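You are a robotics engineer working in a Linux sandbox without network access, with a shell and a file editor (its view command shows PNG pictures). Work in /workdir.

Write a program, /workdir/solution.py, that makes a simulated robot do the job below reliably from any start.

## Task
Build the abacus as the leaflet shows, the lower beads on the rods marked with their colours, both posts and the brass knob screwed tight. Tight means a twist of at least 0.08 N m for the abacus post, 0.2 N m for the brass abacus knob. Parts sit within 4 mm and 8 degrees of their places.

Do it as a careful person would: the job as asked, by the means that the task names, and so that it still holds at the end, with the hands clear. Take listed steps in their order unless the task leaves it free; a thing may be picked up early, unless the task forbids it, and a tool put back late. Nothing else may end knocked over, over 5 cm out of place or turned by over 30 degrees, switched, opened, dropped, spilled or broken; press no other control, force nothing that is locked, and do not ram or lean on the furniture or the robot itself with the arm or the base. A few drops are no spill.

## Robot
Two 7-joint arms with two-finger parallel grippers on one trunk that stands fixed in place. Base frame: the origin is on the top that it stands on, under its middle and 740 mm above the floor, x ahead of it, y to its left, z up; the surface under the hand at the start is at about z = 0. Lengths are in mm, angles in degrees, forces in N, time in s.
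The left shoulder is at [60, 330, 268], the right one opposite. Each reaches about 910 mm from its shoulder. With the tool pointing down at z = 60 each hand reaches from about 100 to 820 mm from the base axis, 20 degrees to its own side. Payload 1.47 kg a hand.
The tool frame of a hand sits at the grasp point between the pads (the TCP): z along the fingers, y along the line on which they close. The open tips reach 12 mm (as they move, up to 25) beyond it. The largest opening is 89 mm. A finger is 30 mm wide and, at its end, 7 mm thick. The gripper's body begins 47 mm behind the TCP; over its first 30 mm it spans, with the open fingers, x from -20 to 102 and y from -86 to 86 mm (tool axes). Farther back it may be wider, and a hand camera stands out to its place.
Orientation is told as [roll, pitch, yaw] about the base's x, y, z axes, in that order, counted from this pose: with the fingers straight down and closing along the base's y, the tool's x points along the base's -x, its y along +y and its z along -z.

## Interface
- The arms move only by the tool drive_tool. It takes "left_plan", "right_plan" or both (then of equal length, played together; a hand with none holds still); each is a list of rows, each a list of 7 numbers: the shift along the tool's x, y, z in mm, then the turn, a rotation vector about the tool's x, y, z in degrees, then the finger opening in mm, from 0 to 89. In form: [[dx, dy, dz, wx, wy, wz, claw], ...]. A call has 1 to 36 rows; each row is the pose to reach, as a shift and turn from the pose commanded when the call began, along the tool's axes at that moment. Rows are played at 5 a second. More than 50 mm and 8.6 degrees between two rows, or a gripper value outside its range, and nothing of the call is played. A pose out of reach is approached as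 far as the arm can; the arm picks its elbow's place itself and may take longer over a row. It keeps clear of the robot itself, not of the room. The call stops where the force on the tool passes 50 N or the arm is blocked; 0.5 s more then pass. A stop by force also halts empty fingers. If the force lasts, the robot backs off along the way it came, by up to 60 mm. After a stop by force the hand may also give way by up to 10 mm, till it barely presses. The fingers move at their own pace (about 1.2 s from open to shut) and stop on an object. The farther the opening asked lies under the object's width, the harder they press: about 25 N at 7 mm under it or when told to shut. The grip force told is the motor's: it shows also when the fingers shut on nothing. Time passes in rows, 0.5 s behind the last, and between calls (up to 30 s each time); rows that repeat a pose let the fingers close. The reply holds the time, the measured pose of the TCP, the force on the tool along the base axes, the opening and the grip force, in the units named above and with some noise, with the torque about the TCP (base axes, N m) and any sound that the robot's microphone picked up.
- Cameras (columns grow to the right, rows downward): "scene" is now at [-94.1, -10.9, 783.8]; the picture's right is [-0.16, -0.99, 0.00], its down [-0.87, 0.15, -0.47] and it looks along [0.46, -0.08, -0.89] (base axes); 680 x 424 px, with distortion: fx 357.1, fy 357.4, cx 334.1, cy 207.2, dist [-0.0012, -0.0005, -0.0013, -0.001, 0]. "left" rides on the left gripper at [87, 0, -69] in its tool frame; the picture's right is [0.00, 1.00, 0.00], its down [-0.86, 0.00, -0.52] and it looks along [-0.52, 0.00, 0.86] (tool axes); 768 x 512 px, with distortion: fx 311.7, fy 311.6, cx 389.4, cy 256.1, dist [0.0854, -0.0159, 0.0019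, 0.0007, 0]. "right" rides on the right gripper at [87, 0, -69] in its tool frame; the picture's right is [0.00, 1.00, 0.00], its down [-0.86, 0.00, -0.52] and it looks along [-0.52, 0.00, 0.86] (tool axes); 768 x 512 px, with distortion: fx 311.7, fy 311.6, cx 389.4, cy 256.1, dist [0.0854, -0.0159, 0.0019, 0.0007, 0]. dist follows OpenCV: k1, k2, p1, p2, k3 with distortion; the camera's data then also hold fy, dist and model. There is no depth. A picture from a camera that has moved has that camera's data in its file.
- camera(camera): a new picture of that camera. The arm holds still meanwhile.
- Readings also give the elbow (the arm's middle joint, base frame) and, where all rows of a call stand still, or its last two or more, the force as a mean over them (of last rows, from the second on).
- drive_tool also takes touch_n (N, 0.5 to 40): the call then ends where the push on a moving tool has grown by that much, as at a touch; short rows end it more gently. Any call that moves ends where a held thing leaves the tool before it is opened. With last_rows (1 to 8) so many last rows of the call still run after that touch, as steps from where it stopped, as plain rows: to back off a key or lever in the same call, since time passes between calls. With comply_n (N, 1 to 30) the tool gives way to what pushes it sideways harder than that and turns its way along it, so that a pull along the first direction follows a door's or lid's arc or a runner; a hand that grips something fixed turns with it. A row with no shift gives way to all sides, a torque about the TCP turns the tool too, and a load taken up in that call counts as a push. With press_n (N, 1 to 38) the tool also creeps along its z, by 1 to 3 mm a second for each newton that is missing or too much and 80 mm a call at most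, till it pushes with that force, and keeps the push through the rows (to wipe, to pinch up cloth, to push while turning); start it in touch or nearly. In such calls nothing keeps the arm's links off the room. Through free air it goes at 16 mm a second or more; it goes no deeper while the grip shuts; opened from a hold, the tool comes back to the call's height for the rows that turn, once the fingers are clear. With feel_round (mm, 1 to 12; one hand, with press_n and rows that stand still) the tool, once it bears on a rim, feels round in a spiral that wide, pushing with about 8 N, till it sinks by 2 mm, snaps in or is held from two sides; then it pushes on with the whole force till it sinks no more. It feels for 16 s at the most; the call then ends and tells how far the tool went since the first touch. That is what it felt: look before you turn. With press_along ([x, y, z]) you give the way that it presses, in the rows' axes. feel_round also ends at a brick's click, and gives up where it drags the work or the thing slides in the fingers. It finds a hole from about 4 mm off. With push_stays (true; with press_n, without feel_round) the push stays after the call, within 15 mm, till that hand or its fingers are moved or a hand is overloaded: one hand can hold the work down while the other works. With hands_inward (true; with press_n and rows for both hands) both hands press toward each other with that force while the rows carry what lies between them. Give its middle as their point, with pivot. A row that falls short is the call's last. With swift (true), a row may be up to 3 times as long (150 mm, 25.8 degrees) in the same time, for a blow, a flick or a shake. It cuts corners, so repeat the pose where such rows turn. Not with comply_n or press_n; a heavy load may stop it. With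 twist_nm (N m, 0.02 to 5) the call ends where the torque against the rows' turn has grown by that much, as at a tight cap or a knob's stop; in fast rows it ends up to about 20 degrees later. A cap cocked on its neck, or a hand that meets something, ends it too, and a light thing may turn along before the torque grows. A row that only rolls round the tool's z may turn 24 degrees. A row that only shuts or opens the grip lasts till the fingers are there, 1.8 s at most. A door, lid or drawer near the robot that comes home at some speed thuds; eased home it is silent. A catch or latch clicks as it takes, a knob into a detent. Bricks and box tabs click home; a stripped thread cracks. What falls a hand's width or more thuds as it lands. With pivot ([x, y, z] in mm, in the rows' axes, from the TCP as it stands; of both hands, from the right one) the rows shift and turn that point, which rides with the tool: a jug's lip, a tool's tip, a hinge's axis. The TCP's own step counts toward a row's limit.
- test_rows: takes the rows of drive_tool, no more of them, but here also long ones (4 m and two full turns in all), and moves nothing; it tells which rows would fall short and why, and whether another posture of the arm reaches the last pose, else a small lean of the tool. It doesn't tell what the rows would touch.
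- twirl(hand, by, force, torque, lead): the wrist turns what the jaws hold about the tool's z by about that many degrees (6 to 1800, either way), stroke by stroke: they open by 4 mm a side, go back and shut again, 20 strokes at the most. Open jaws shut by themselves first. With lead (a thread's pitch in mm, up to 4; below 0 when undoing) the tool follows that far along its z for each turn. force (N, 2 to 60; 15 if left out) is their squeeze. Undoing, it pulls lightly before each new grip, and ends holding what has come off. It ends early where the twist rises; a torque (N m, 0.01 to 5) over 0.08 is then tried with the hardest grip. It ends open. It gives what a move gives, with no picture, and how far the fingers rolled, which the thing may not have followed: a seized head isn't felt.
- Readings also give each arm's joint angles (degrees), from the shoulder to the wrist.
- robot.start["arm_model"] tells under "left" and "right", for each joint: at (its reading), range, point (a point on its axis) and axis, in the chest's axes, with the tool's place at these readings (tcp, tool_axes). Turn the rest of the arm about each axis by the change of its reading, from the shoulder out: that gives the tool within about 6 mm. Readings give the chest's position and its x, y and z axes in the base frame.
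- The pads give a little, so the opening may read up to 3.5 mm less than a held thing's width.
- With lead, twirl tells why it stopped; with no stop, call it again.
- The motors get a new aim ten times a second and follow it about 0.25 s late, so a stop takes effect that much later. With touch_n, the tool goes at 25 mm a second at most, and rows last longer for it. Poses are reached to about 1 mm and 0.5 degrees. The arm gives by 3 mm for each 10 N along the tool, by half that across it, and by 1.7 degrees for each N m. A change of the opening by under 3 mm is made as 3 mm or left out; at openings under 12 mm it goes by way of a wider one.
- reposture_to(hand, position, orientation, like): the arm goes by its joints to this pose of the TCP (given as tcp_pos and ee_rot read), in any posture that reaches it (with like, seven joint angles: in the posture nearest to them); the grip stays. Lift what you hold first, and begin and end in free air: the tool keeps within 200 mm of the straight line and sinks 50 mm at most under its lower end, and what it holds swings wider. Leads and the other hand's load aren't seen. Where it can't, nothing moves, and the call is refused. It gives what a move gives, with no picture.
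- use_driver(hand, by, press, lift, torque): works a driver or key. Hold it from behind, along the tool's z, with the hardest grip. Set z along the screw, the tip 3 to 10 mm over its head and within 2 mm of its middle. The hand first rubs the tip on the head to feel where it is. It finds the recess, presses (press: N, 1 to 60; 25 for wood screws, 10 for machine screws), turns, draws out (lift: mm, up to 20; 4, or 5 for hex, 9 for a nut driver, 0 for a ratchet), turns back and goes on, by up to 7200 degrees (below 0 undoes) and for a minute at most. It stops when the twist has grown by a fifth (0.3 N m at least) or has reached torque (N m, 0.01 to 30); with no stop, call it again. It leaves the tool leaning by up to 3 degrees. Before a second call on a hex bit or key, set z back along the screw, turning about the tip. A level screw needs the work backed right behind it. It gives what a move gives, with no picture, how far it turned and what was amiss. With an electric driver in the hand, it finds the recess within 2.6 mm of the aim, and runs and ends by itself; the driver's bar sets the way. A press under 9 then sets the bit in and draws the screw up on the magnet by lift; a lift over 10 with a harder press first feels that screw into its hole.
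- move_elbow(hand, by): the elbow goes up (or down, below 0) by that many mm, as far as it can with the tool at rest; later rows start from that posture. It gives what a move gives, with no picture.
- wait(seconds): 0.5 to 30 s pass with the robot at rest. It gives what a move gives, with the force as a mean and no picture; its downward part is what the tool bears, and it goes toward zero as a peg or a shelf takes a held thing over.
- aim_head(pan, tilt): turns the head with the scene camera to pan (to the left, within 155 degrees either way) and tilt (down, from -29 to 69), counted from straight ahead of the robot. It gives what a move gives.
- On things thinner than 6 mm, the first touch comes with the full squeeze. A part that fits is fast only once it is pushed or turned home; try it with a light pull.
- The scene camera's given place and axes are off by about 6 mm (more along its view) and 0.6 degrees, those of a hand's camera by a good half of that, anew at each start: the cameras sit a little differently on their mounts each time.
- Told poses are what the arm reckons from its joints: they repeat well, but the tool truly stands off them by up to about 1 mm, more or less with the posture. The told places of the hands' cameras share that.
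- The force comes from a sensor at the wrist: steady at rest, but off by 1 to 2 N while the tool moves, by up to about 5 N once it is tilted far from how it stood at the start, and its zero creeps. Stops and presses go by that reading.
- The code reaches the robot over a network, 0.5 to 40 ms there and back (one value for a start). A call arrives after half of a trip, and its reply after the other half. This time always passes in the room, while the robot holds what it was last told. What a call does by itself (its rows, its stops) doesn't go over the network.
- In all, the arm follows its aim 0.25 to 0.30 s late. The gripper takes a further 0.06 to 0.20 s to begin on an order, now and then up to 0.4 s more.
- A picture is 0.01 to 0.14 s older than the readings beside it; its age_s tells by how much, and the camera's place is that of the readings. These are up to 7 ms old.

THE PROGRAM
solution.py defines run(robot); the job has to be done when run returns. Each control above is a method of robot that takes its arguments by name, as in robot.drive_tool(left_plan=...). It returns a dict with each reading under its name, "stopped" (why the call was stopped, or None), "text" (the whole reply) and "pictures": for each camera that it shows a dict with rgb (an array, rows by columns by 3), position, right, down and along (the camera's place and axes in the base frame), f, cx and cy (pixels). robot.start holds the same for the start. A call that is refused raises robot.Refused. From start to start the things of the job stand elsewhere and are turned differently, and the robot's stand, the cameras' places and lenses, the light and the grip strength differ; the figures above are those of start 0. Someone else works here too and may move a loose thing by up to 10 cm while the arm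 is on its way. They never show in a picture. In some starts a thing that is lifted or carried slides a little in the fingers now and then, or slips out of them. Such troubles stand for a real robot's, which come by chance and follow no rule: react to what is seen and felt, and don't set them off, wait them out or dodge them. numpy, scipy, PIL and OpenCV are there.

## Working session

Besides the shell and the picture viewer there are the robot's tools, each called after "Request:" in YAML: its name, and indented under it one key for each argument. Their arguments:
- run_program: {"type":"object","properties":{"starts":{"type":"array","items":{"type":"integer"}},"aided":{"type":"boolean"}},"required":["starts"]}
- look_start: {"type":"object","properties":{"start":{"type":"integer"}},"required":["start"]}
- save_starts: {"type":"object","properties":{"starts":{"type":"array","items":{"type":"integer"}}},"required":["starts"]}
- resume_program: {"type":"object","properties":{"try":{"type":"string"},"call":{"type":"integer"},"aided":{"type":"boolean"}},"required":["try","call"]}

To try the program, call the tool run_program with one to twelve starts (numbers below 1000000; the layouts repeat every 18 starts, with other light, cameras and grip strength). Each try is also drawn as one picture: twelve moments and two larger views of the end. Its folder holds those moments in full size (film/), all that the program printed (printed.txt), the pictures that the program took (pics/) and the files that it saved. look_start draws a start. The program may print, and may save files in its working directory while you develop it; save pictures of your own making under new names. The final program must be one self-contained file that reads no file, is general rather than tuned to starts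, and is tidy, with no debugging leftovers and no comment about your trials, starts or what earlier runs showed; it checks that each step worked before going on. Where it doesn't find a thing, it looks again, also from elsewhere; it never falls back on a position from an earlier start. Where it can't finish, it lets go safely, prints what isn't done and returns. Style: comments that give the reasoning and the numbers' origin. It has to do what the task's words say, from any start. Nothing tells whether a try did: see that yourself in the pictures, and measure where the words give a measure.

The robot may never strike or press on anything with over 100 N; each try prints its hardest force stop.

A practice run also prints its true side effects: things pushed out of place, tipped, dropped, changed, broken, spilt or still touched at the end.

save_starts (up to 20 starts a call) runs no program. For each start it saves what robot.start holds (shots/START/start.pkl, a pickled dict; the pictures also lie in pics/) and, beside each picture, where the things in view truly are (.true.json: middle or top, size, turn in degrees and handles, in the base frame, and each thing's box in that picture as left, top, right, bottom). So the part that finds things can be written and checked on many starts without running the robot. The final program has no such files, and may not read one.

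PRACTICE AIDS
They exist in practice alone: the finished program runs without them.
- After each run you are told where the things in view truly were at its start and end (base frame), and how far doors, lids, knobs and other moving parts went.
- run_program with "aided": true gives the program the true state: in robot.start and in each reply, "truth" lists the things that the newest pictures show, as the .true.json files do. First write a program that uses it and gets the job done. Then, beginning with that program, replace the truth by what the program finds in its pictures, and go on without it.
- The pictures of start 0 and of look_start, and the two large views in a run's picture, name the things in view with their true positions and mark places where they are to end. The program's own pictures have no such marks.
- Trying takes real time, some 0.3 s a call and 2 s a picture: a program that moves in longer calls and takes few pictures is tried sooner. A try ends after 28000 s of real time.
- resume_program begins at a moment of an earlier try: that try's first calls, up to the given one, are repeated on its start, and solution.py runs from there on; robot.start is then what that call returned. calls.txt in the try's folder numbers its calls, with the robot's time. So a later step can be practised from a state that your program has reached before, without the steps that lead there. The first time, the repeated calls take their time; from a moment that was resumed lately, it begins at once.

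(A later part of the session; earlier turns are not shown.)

```bash
cd /workdir; mkdir -p dev; cat > dev/lib0.py <<'E'
import numpy as np, cv2, pickle, time
from scipy.spatial.transform import Rotation as Rot
R0=np.diag([-1.,1.,-1.])
def ori(yaw=0,pitch=0,roll=0): return Rot.from_euler('xyz',[roll,pitch,yaw],degrees=True).as_matrix()@R0
class Bot:
    def __init__(s,robot):
        s.r=robot; s.last=robot.start; s.cmd={}; s.gap={}
        for h in('left','right'):
            s.cmd[h]=s.meas(h); s.gap[h]=min(89,s.last[h+'_finger_gap'])
        s.n=0
    def meas(s,h):
        r=s.last[h+'_ee_rot']; return np.array(s.last[h+'_tcp_pos']),ori(r[2],r[1],r[0])
    def go(s,h,p=None,R=None,gap=None,step=40,astep=8,hold=0,**kw):
        p0,Ra=s.cmd[h]
        p=p0 if p is None else np.array(p,float); R=Ra if R is None else R
        gap=s.gap[h] if gap is None else gap
        while True:
            p0,Ra=s.cmd[h]
            d=Ra.T@(p-p0); w=Rot.from_matrix(Ra.T@R).as_rotvec(degrees=True)
            n=max(1,int(np.ceil(max(np.linalg.norm(d)/step,np.linalg.norm(w)/astep))))
            m=min(n,36-hold)
            rows=[[*(d*i/n),*(w*i/n),gap] for i in range(1,m+1)]
            rows+= [rows[-1]]*hold
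            rows=[[float(x) for x in r] for r in rows]
            s.last=s.r.drive_tool(**{h+'_plan':rows},**kw); s.gap[h]=gap
            s.cmd[h]=(p0+Ra@d*m/n,Ra@Rot.from_rotvec(w*m/n,degrees=True).as_matrix())
            if s.last['stopped']:
                s.cmd[h]=s.meas(h); print('STOP',s.last['stopped']); break
            if m==n: break
        s.show(h)
        return s.last
    def show(s,h):
        l=s.last
        print(h,'t',l['clock'],'pos',l[h+'_tcp_pos'],'rot',l[h+'_ee_rot'],'F',l[h+'_force'],'T',l[h+'_wrist_torque'],'gap',l[h+'_finger_gap'],l[h+'_gripper_force'],'q',l[h+'_joint angles'],list(l['pictures']))
    def pic(s,c,name=None):
        r=s.r.camera(camera=c); s.last=r; p=r['pictures'][c]
        pickle.dump({'pic':p,'read':{k:v for k,v in r.items() if k!='pictures'}},open(f'{name or s.n}.pkl','wb')); s.n+=1
        return p
E
cat > dev/e1.py <<'E'
def run(robot):
    b=Bot(robot)
    r=b.go('right',[470,-60,300],ori(0,-25))
    print(r['text'])
    b.pic('right')
    for y in (-150,-60,30):
        for (x,z) in ((560,330),(520,250),(520,170)):
            if z<200: b.go('right',[520,y,250],ori(0,-25))
            if z>200:
                b.go('right',[x,y,z],ori(0,-25))
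                b.pic('right')
    print(b.last['text'])
    print(robot.test_rows(right_plan=[[0,0,300,0,0,0,89],[0,0,900,0,0,0,89]]))
    r=robot.aim_head(pan=0,tilt=45); print(r['text'],list(r['pictures']))
E
cat dev/lib0.py dev/e1.py > solution.py
```

```text
(no output)
```

Request:
run_program:
  starts: [0]
  aided: true

```text
start 0: the program ran to its end; ended at 13 s after 19 calls; force stops 0; side effects: none; picture: runs/003_start0/film.png
truly, at the start (base frame, mm): toy abacus base middle [380.0, -98.0, 103.0], turned -90.0 degrees; green abacus bead middle [197.0, -161.0, 10.0], turned -179.0 degrees; green abacus bead middle [356.0, 79.0, 10.0], turned -21.0 degrees; green abacus bead middle [239.0, -105.0, 10.0], turned -108.0 degrees; green abacus bead middle [295.0, 263.0, 10.0], turned 117.0 degrees; yellow abacus bead middle [76.0, -198.0, 10.0], turned -72.0 degrees; yellow abacus bead middle [294.0, -21.0, 10.0], turned 100.0 degrees; yellow abacus bead middle [524.0, -153.0, 10.0], turned -136.0 degrees; yellow abacus bead middle [76.0, 222.0, 10.0], turned 172.0 degrees; blue abacus bead middle [104.0, 84.0, 10.0], turned -24.0 degrees; blue abacus bead middle [448.0, -451.0, 10.0], turned 137.0 degrees; blue abacus bead middle [213.0, 18.0, 10.0], turned -172.0 degrees; blue abacus bead middle [379.0, 256.0, 10.0], turned -140.0 degrees; red abacus bead middle [196.0, -386.0, 10.0], turned 123.0 degrees; red abacus bead middle [142.0, 184.0, 10.0], turned -100.0 degrees; red abacus bead middle [501.0, 28.0, 10.0], turned 97.0 degrees
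truly, at the end (base frame, mm): toy abacus base middle [380.0, -98.0, 103.0], turned -90.0 degrees; green abacus bead middle [197.0, -161.0, 10.0], turned -179.0 degrees; green abacus bead middle [356.0, 79.0, 10.0], turned -21.0 degrees; green abacus bead middle [239.0, -105.0, 10.0], turned -108.0 degrees; green abacus bead middle [295.0, 263.0, 10.0], turned 117.0 degrees; yellow abacus bead middle [294.0, -21.0, 10.0], turned 100.0 degrees; yellow abacus bead middle [524.0, -153.0, 10.0], turned -136.0 degrees; blue abacus bead middle [448.0, -451.0, 10.0], turned 137.0 degrees; blue abacus bead middle [213.0, 18.0, 10.0], turned -172.0 degrees; blue abacus bead middle [379.0, 256.0, 10.0], turned -140.0 degrees; red abacus bead middle [196.0, -386.0, 10.0], turned 123.0 degrees; red abacus bead middle [142.0, 184.0, 10.0], turned -100.0 degrees; red abacus bead middle [501.0, 28.0, 10.0], turned 97.0 degrees; white abacus beam middle [496.0, 160.0, 6.0], turned -109.0 degrees; black abacus rail middle [397.0, -314.0, 7.0], turned -146.0 degrees; abacus post middle [520.0, -310.0, 94.0], turned -90.0 degrees
], 'yaw': -108.0, 'tilt': 0, 'foot_top_z': [0.0, 20.0]}, {'name': 'green abacus bead', 'centre': [295.0, 263.0, 10.0], 'size': [36.0, 34.0, 20.0], 'yaw': 117.0, 'tilt': 0, 'foot_top_z': [0.0, 20.0]}, {'name': 'yellow abacus bead', 'centre': [76.0, -198.0, 10.0], 'size': [36.0, 34.0, 20.0], 'yaw': -72.0, 'tilt': 0, 'foot_top_z': [0.0, 20.0]}, {'name': 'yellow abacus bead', 'centre': [294.0, -21.0, 10.0], 'size': [36.0, 34.0, 20.0], 'yaw': 100.0, 'tilt': 0, 'foot_top_z': [0.0, 20.0]}, {'name': 'yellow abacus bead', 'centre': [524.0, -153.0, 10.0], 'size': [36.0, 34.0, 20.0], 'yaw': -136.0, 'tilt': 0, 'foot_top_z': [0.0, 20.0]}, {'name': 'yellow abacus bead', 'centre':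 [76.0, 222.0, 10.0], 'size': [36.0, 34.0, 20.0], 'yaw': 172.0, 'tilt': 0, 'foot_top_z': [0.0, 20.0]}, {'name': 'blue abacus bead', 'centre': [104.0, 84.0, 10.0], 'size': [36.0, 34.0, 20.0], 'yaw': -24.0, 'tilt': 0, 'foot_top_z': [0.0, 20.0]}, {'name': 'blue abacus bead', 'centre': [448.0, -451.0, 10.0], 'size': [36.0, 34.0, 20.0], 'yaw': 137.0, 'tilt': 0, 'foot_top_z': [0.0, 20.0]}, {'name': 'blue abacus bead', 'centre': [213.0, 18.0, 10.0], 'size': [36.0, 34.0, 20.0], 'yaw': -172.0, 'tilt': 0, 'foot_top_z': [0.0, 20.0]}, {'name': 'blue abacus bead', 'centre': [379.0, 256.0, 10.0], 'size': [36.0, 34.0, 20.0], 'yaw': -140.0, 'tilt': 0, 'foot_top_z': [0.0, 20.0]}, {'name': 'red abacus bead', 'centre': [196.0, -386.0, 10.0], 'size': [36.0, 34.0, 20.0], 'yaw': 123.0, 'tilt': 0, 'foot_top_z': [0.0, 20.0]}, {'name': 'red abacus bead', 'centre': [142.0, 184.0, 10.0], 'size': [36.0, 34.0, 20.0], 'yaw': -100.0, 'tilt': 0, 'foot_top_z': [0.0, 20.0]}, {'name': 'red abacus bead', 'centre': [501.0, 28.0, 10.0], 'size': [36.0, 34.0, 20.0], 'yaw': 97.0, 'tilt': 0, 'foot_top_z': [0.0, 20.0]}], 'pictures': {}}
clock: 13.0
left_tcp_pos: [387.2, 253.7, 339.3]
left_ee_rot: [-0.1, -0.1, 0.1]
left_force: [0.0, -0.1, 0.0]
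left_wrist_torque: [0.01, -0.01, -0.01]
left_finger_gap: 88.8
left_gripper_force: 0.1
left_joint angles: [82.1, -47.1, -44.5, 122.7, -31.0, 94.0, -134.1]
left_elbow: [70.9, 522.1, 495.2]
right_tcp_pos: [519.5, 30.2, 250.2]
right_ee_rot: [0.0, -25.1, -0.1]
right_force: [0.4, 0.0, -0.4]
right_wrist_torque: [0.01, 0.02, 0.01]
right_finger_gap: 88.8
right_gripper_force: 0.0
right_joint angles: [33.4, 8.8, 10.2, 109.3, -26.1, 46.2, -121.1]
right_elbow: [135.0, -269.1, 549.9]
chest position: [-0.0, -0.1, 268.0]
chest axes: [[1.0, 0.0, 0.0], [0.0, 1.0, 0.0], [0.0, 0.0, 1.0]]
head pan, tilt: [0.0, 44.9] []
```

```bash
cd /workdir; ls -R runs/003_start0; cat runs/003_start0/calls.txt | cut -c1-200; cut -c1-300 runs/003_start0/printed.txt | head -60
```

```text
runs/003_start0:
0.pkl
1.pkl
2.pkl
3.pkl
4.pkl
5.pkl
6.pkl
calls.txt
film
film.png
pics
printed.txt
solution.py

runs/003_start0/film:
00_0s.png
01_0s.png
02_6s.png
03_6s.png
04_6s.png
05_6s.png
06_12s.png
07_12s.png
08_12s.png
09_12s.png
10_13s.png
11_13s.png

runs/003_start0/pics:
000_left.json
000_left.png
000_right.json
000_right.png
000_scene.json
000_scene.png
002_right.json
002_right.png
004_right.json
004_right.png
006_right.json
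006_right.png
010_right.json
010_right.png
012_right.json
012_right.png
015_right.json
015_right.png
017_right.json
017_right.png
1 1.4 s drive_tool
2 1.4 s camera
3 2.8 s drive_tool
4 2.9 s camera
5 4.1 s drive_tool
6 4.1 s camera
7 4.9 s drive_tool
8 6.3 s drive_tool
9 6.3 s camera
10 7.5 s drive_tool
11 7.5 s camera
12 8.3 s drive_tool
13 9.7 s drive_tool
14 9.7 s camera
15 10.9 s drive_tool
16 10.9 s camera
17 11.7 s drive_tool
18 11.8 s test_rows
19 13.0 s aim_head
right t 1.4 pos [470.0, -59.1, 300.4] rot [0.0, -25.1, -0.1] F [0.3, 0.0, -0.3] T [0.02, 0.01, 0.0] gap 88.8 0.1 q [29.9, -12.1, 8.6, 125.0, -18.3, 48.5, -131.3] []
clock: 1.4
left_tcp_pos: [387.2, 253.8, 339.2]
left_ee_rot: [-0.1, -0.1, 0.1]
left_force: [0.1, -0.1, -0.1]
left_wrist_torque: [0.02, 0.02, 0.0]
left_finger_gap: 88.8
left_gripper_force: 0.1
left_joint angles: [82.2, -47.1, -44.5, 122.7, -31.0, 94.0, -134.1]
left_elbow: [70.9, 522.1, 495.2]
right_tcp_pos: [470.0, -59.1, 300.4]
right_ee_rot: [0.0, -25.1, -0.1]
right_force: [0.3, 0.0, -0.3]
right_wrist_torque: [0.02, 0.01, 0.0]
right_finger_gap: 88.8
right_gripper_force: 0.1
right_joint angles: [29.9, -12.1, 8.6, 125.0, -18.3, 48.5, -131.3]
right_elbow: [47.2, -328.1, 564.9]
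right joints allow a turn about the tool's z of: [360.0, -40.0]
chest position: [-0.0, -0.1, 268.0]
chest axes: [[1.0, 0.0, 0.0], [0.0, 1.0, 0.0], [0.0, 0.0, 1.0]]
head pan, tilt: [-9.4, 62.2]
right t 2.8 pos [560.9, -150.2, 330.4] rot [0.0, -24.9, -0.1] F [0.4, 0.2, -0.3] T [-0.03, 0.03, -0.01] gap 88.8 0.0 q [24.7, -6.9, -1.6, 116.0, -13.0, 48.5, -150.2] []
right t 4.1 pos [519.6, -149.4, 250.4] rot [0.0, -25.2, -0.1] F [0.5, 0.2, -0.3] T [-0.01, 0.05, 0.0] gap 88.8 0.0 q [24.4, -10.6, -0.1, 132.9, -17.6, 35.8, -143.2] []
right t 4.9 pos [519.8, -149.5, 250.3] rot [0.0, -25.1, -0.1] F [0.6, 0.0, -0.4] T [0.02, 0.06, 0.03] gap 88.8 0.1 q [24.5, -10.5, -0.1, 132.8, -17.5, 36.0, -143.3] []
right t 6.3 pos [559.7, -59.3, 329.7] rot [-0.1, -25.0, -0.1] F [0.3, 0.2, -0.3] T [-0.02, 0.02, -0.01] gap 88.8 0.1 q [28.0, 1.2, 4.9, 106.5, -17.1, 52.2, -138.9] []
right t 7.5 pos [520.1, -59.4, 250.7] rot [0.0, -25.2, -0.1] F [0.5, 0.1, -0.6] T [-0.01, 0.01, 0.0] gap 88.8 0.1 q [28.5, -1.9, 6.0, 122.9, -21.8, 40.0, -131.0] []
right t 8.3 pos [520.0, -59.8, 250.2] rot [0.0, -25.1, -0.1] F [0.5, 0.1, -0.3] T [0.0, 0.03, 0.0] gap 88.8 0.0 q [28.5, -1.9, 6.0, 122.9, -21.7, 40.0, -131.1] []
right t 9.7 pos [559.9, 30.2, 329.9] rot [-0.1, -25.0, -0.1] F [0.6, 0.3, -0.5] T [-0.03, 0.04, -0.01] gap 88.8 0.1 q [32.5, 12.2, 9.6, 92.3, -21.8, 58.3, -129.6] []
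right t 10.9 pos [519.4, 30.4, 250.6] rot [0.0, -25.2, -0.1] F [0.5, 0.0, -0.2] T [0.01, 0.06, 0.0] gap 88.8 0.0 q [33.4, 8.8, 10.2, 109.4, -26.2, 46.1, -120.9] []
right t 11.7 pos [519.5, 30.2, 250.1] rot [0.0, -25.1, -0.1] F [0.4, -0.1, -0.2] T [0.02, 0.04, 0.01] gap 88.8 0.0 q [33.4, 8.9, 10.2, 109.3, -26.1, 46.2, -121.1] []
clock: 11.7
left_tcp_pos: [387.2, 253.7, 339.3]
left_ee_rot: [-0.1, -0.1, 0.1]
left_force: [0.0, 0.0, 0.0]
left_mean force: [0.01, -0.12, -0.01]
left_wrist_torque: [0.0, -0.01, -0.01]
left_finger_gap: 88.8
left_gripper_force: 0.0
left_joint angles: [82.1, -47.1, -44.5, 122.7, -31.0, 94.0, -134.1]
left_elbow: [70.9, 522.1, 495.2]
right_tcp_pos: [519.5, 30.2, 250.1]
right_ee_rot: [0.0, -25.1, -0.1]
right_force: [0.4, -0.1, -0.2]
right_mean force: [0.41, -0.02, -0.27]
right_wrist_torque: [0.02, 0.04, 0.01]
right_finger_gap: 88.8
right_gripper_force: 0.0
right_joint angles: [33.4, 8.9, 10.2, 109.3, -26.1, 46.2, -121.1]
right_elbow: [135.0, -269.1, 549.9]
right joints allow a turn about the tool's z of: [300.0, -50.0]
chest position: [-0.0, -0.1, 268.0]
chest axes: [[1.0, 0.0, 0.0], [0.0, 1.0, 0.0], [0.0, 0.0, 1.0]]
head pan, tilt: [-9.4, 62.2]
{'stopped': None, 'text': 'right hand would fall short: row 2 (row 2: the arm is stretched; short by 415.0 mm and 0.0 degrees; no clear posture reaches the last pose from here)', 'right hand would fall short': 'row 2 (row 2: the arm is stretched; short by 415.0 mm and 0.0 degrees; no clear posture r
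clock: 13.0
left_tcp_pos: [387.2, 253.7, 339.3]
left_ee_rot: [-0.1, -0.1, 0.1]
left_force: [0.0, -0.1, 0.0]
left_wrist_torque: [0.01, -0.01, -0.01]
```

View /workdir/runs/003_start0/film.png

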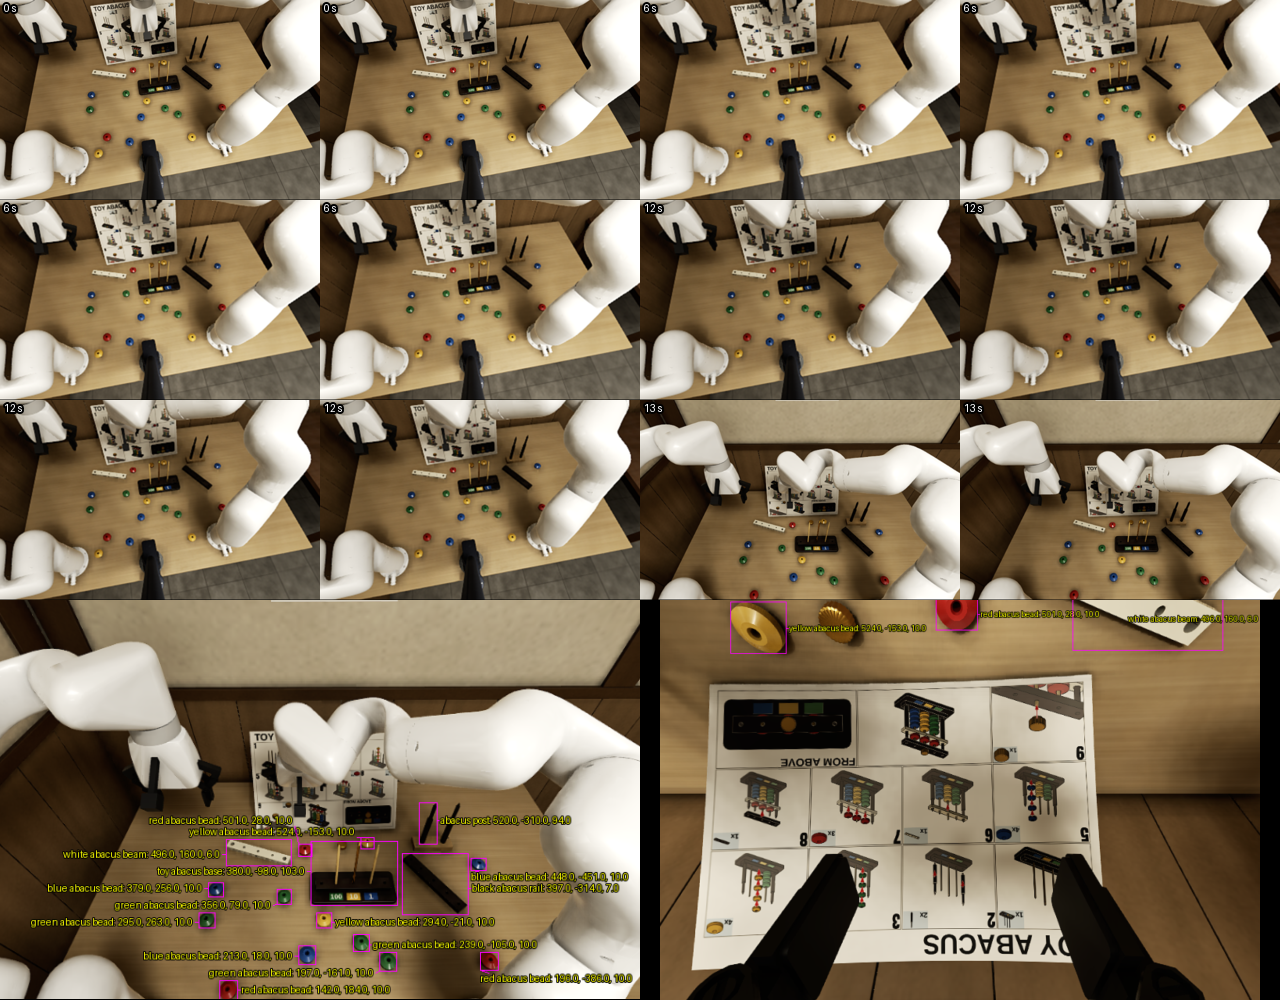

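```bash
cd /workdir; python3 - <<'E'
import cv2
for n in ('009','010'):
    pass
im=cv2.imread('runs/003_start0/pics/010_right.png')[::-1,::-1]
cv2.imwrite('tmp/a.png',cv2.resize(im,None,fx=2,fy=2,interpolation=cv2.INTER_CUBIC))
im=cv2.imread('runs/003_start0/pics/012_right.png')[::-1,::-1]
cv2.imwrite('tmp/b.png',cv2.resize(im,None,fx=2,fy=2,interpolation=cv2.INTER_CUBIC))
E
```

```text
(no output)
```

View /workdir/tmp/a.png

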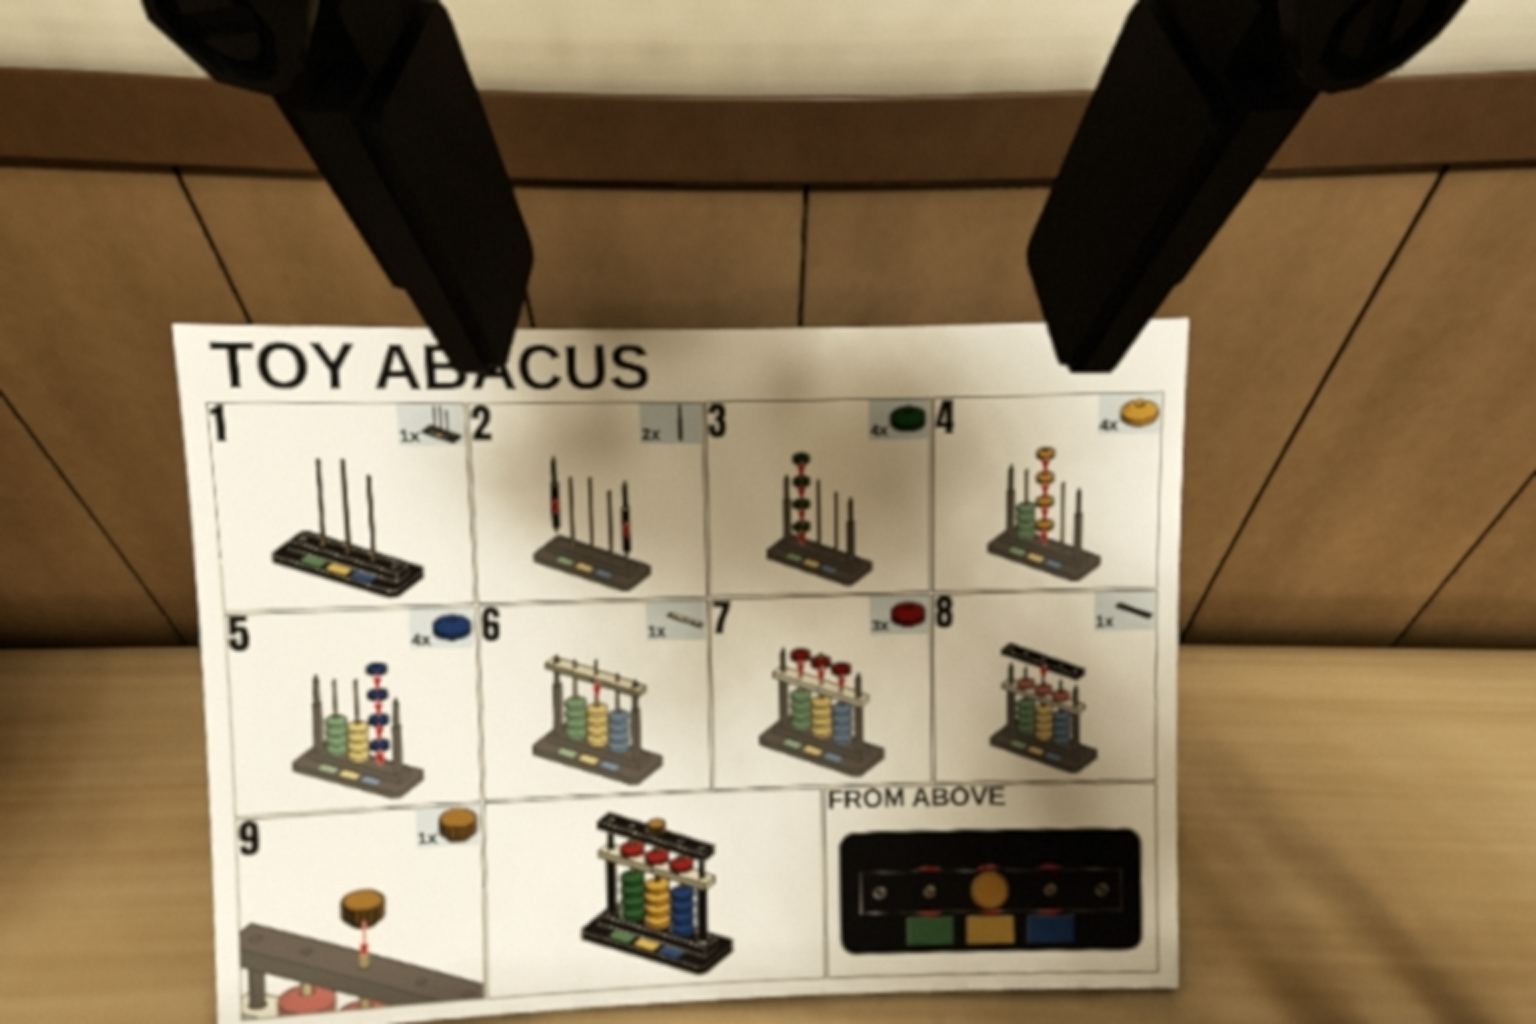

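View /workdir/tmp/b.png

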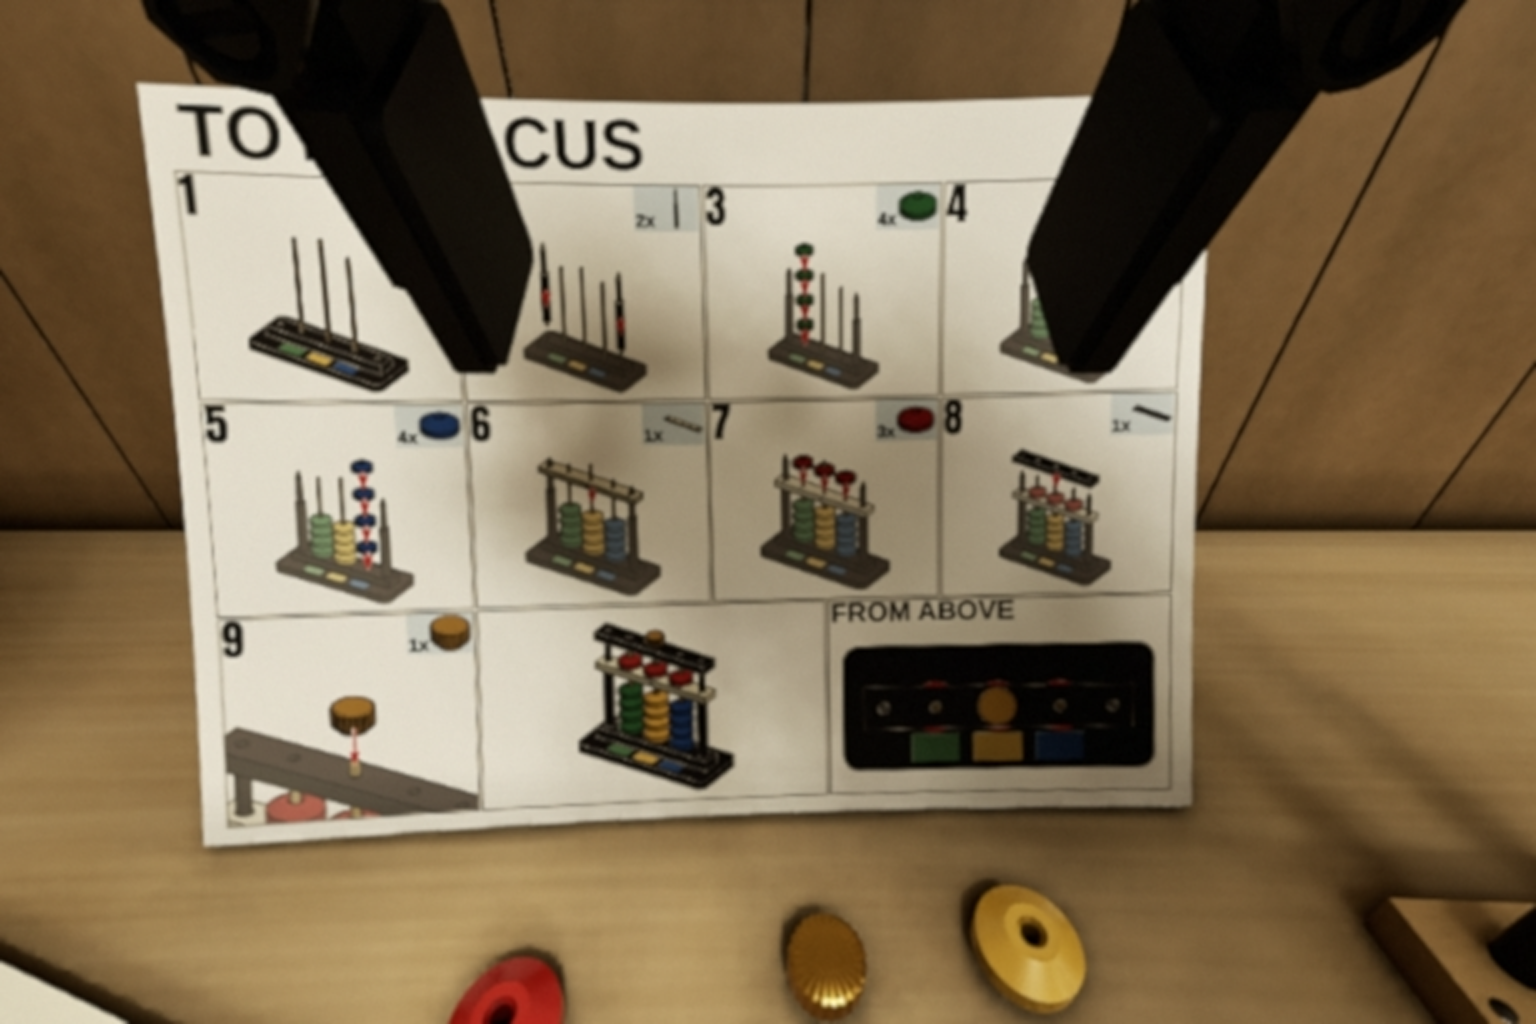

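```bash
cd /workdir; cat > dev/e2.py <<'E'
CAM=np.array([87,0,-69.])
def camat(b,h,c,yaw,pitch,name):
    R=ori(yaw,pitch); p=np.array(c)-R@CAM
    b.go(h,p,R,hold=2); b.pic(h,name)
def run(robot):
    b=Bot(robot)
    b.go('right',[400,-98,330],ori(0,0))
    # base
    camat(b,'right',[330,-98,330],0,10,'base_top')
    camat(b,'right',[300,-98,300],0,0,'base_a')
    b.go('right',[250,-98,330],ori(0,0))
    camat(b,'right',[170,-98,200],0,-25,'base_b')
    camat(b,'right',[200,-98,110],0,-40,'base_c')
    camat(b,'right',[190,-180,200],0,-25,'base_d')
    b.go('right',[270,-330,300],ori(0,0))
    # rail
    camat(b,'right',[330,-314,170],0,0,'rail_a')
    camat(b,'right',[290,-330,130],0,-10,'rail_b')
    # posts
    camat(b,'right',[340,-340,150],0,-40,'post_a')
    camat(b,'right',[340,-280,150],0,-40,'post_b')
    b.go('right',[400,-330,330],ori(0,0))
    camat(b,'right',[470,-330,310],0,0,'post_c')
    b.go('right',[400,-330,330],ori(0,0))
    # beam
    camat(b,'left',[420,160,170],0,0,'beam_a')
    camat(b,'left',[380,160,130],0,-15,'beam_b')
    b.go('left',[356,79,200],ori(0,0))
    b.go('left',[356,79,100],ori(0,0),hold=2);b.pic('left','bead_100')
    b.go('left',[356,79,50],ori(0,0),hold=2);b.pic('left','bead_50')
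    b.go('left',[356,79,25],ori(0,0),gap=50,hold=4);b.pic('left','bead_25')
    b.go('left',[356,79,250],ori(0,0),gap=89)
    b.go('left',[387,254,330],ori(0,0),gap=89)
    b.go('right',[520,-90,330],ori(0,0))
    b.go('right',[530,-90,150],ori(0,0),gap=60,hold=3);b.pic('right','knob_a')
    b.go('right',[530,-90,330],ori(0,0))
E
cat dev/lib0.py dev/e2.py > solution.py
```

```text
(no output)
```

Request:
run_program:
  starts: [0]

```text
start 0: the program ran to its end; ended at 47 s after 42 calls; force stops 0; side effects: none; picture: runs/004_start0/film.png
truly, at the start (base frame, mm): toy abacus base middle [380.0, -98.0, 103.0], turned -90.0 degrees; green abacus bead middle [197.0, -161.0, 10.0], turned -179.0 degrees; green abacus bead middle [356.0, 79.0, 10.0], turned -21.0 degrees; green abacus bead middle [239.0, -105.0, 10.0], turned -108.0 degrees; green abacus bead middle [295.0, 263.0, 10.0], turned 117.0 degrees; yellow abacus bead middle [76.0, -198.0, 10.0], turned -72.0 degrees; yellow abacus bead middle [294.0, -21.0, 10.0], turned 100.0 degrees; yellow abacus bead middle [524.0, -153.0, 10.0], turned -136.0 degrees; yellow abacus bead middle [76.0, 222.0, 10.0], turned 172.0 degrees; blue abacus bead middle [104.0, 84.0, 10.0], turned -24.0 degrees; blue abacus bead middle [448.0, -451.0, 10.0], turned 137.0 degrees; blue abacus bead middle [213.0, 18.0, 10.0], turned -172.0 degrees; blue abacus bead middle [379.0, 256.0, 10.0], turned -140.0 degrees; red abacus bead middle [196.0, -386.0, 10.0], turned 123.0 degrees; red abacus bead middle [142.0, 184.0, 10.0], turned -100.0 degrees; red abacus bead middle [501.0, 28.0, 10.0], turned 97.0 degrees
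truly, at the end (base frame, mm): toy abacus base middle [380.0, -98.0, 103.0], turned -90.0 degrees; green abacus bead middle [197.0, -161.0, 10.0], turned -179.0 degrees; green abacus bead middle [356.0, 79.0, 10.0], turned -21.0 degrees; green abacus bead middle [239.0, -105.0, 10.0], turned -108.0 degrees; green abacus bead middle [295.0, 263.0, 10.0], turned 117.0 degrees; yellow abacus bead middle [76.0, -198.0, 10.0], turned -72.0 degrees; yellow abacus bead middle [294.0, -21.0, 10.0], turned 100.0 degrees; yellow abacus bead middle [524.0, -153.0, 10.0], turned -136.0 degrees; yellow abacus bead middle [76.0, 222.0, 10.0], turned 172.0 degrees; blue abacus bead middle [104.0, 84.0, 10.0], turned -24.0 degrees; blue abacus bead middle [448.0, -451.0, 10.0], turned 137.0 degrees; blue abacus bead middle [213.0, 18.0, 10.0], turned -172.0 degrees; blue abacus bead middle [379.0, 256.0, 10.0], turned -140.0 degrees; red abacus bead middle [196.0, -386.0, 10.0], turned 123.0 degrees; red abacus bead middle [142.0, 184.0, 10.0], turned -100.0 degrees; red abacus bead middle [501.0, 28.0, 10.0], turned 97.0 degrees
51.2, -279.4, 153.0] rot [0.0, -40.1, 0.1] F [0.8, -0.2, -0.7] T [0.04, 0.02, 0.03] gap 88.8 0.0 q [41.0, -25.3, -44.6, 159.7, -100.6, 13.0, -91.2] []
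right t 22.1 pos [400.3, -329.4, 330.3] rot [0.2, -0.2, 0.1] F [0.2, -0.3, 0.0] T [0.04, 0.03, -0.01] gap 88.8 0.0 q [57.5, -39.6, -40.5, 124.6, -24.4, 87.6, -155.0] []
right t 24.1 pos [558.1, -329.3, 241.5] rot [0.0, 0.0, 0.0] F [-0.1, 0.0, -0.1] T [0.0, -0.03, -0.02] gap 88.8 0.1 q [110.7, -16.9, -103.5, 108.3, -17.8, 68.6, -166.7] []
right t 25.7 pos [400.2, -330.1, 330.1] rot [-0.1, -0.2, -0.1] F [-0.2, -0.1, 0.0] T [0.01, -0.01, -0.03] gap 88.8 0.1 q [60.5, -41.3, -42.0, 124.4, -26.4, 88.7, -152.9] []
left t 28.3 pos [506.5, 160.5, 100.6] rot [0.0, -0.1, 0.1] F [0.0, -0.1, -0.4] T [0.01, -0.01, 0.0] gap 88.8 0.0 q [133.6, -33.8, -107.7, 122.6, -41.1, 53.7, -130.0] []
left t 29.7 pos [481.5, 160.2, 86.1] rot [0.0, -14.9, -0.1] F [-0.1, -0.3, 0.6] T [0.05, 0.0, 0.01] gap 88.8 0.0 q [125.7, -21.2, -104.4, 139.3, -54.1, 31.4, -116.1] []
left t 31.4 pos [355.4, 79.7, 199.3] rot [0.0, 0.0, 0.0] F [0.5, -0.2, 0.3] T [0.03, 0.08, 0.0] gap 88.8 0.0 q [107.2, -30.0, -60.4, 134.9, -28.9, 64.2, -116.1] []
left t 32.9 pos [355.4, 79.3, 100.1] rot [0.1, 0.2, 0.0] F [-0.1, 0.2, -0.1] T [-0.02, -0.02, -0.01] gap 88.8 0.0 q [121.1, -19.1, -81.3, 142.8, -27.8, 43.9, -118.9] []
left t 34.4 pos [356.1, 79.1, 49.7] rot [0.1, 0.2, 0.0] F [-0.3, 0.0, 0.1] T [0.0, -0.04, 0.0] gap 88.8 0.1 q [144.3, -18.1, -107.0, 144.2, -31.5, 34.7, -116.7] []
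left t 36.0 pos [355.4, 79.0, 24.7] rot [0.1, 0.2, 0.0] F [0.0, 0.1, -0.2] T [-0.01, 0.0, 0.0] gap 49.9 0.2 q [153.2, -22.0, -117.2, 143.7, -38.9, 32.0, -111.4] []
left t 37.8 pos [355.5, 79.1, 249.7] rot [-0.1, 0.1, -0.1] F [-0.2, -0.5, 0.0] T [0.06, -0.02, -0.01] gap 88.8 0.1 q [104.3, -31.0, -54.3, 129.1, -26.0, 72.2, -117.3] []
left t 39.5 pos [386.8, 254.2, 329.9] rot [0.0, 0.2, -0.1] F [-0.1, 0.1, -0.2] T [-0.01, -0.02, 0.0] gap 88.8 0.0 q [86.4, -50.8, -46.5, 123.7, -34.3, 95.4, -131.0] []
right t 42.3 pos [520.6, -90.8, 330.3] rot [0.0, 0.0, -0.1] F [0.0, 0.0, 0.0] T [-0.01, -0.01, -0.01] gap 88.8 0.1 q [75.2, 12.8, -54.5, 90.2, 10.4, 82.4, -159.9] []
right t 45.3 pos [530.2, -89.8, 150.4] rot [0.0, 0.0, -0.1] F [-0.1, 0.1, 0.0] T [-0.02, -0.03, -0.02] gap 60.0 0.1 q [71.5, 22.9, -49.5, 109.7, 20.7, 56.7, -167.3] []
right t 46.9 pos [529.9, -88.8, 330.1] rot [0.0, -0.1, 0.0] F [0.0, 0.3, -0.2] T [-0.02, 0.0, -0.02] gap 60.0 0.1 q [72.7, 15.2, -53.5, 87.8, 12.2, 83.1, -161.3] []
```

```bash
cd /workdir; cat > tmp/sheet.py <<'E'
import sys,pickle,cv2,numpy as np
d=sys.argv[1]; out=sys.argv[2]; names=sys.argv[3:]
ims=[]
for n in names:
    if n.endswith('.png'): im=cv2.imread(f'{d}/{n}')
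    else: im=pickle.load(open(f'{d}/{n}.pkl','rb'))['pic']['rgb'][:,:,::-1]
    im=(255*(im/255.)**0.7).astype(np.uint8)
    im=cv2.resize(im,(768,512))
    cv2.putText(im,n,(5,20),0,.6,(0,255,255),2); ims.append(im)
if len(ims)%2: ims.append(ims[0]*0)
cv2.imwrite(out,np.vstack([np.hstack(ims[j:j+2]) for j in range(0,len(ims),2)]))
E
python3 tmp/sheet.py runs/004_start0 tmp/a.png base_top base_a base_b base_c base_d rail_a
python3 tmp/sheet.py runs/004_start0 tmp/b.png rail_b post_a post_b post_c beam_a beam_b
python3 tmp/sheet.py runs/004_start0 tmp/c.png bead_100 bead_50 bead_25 knob_a
```

```text
(no output)
```

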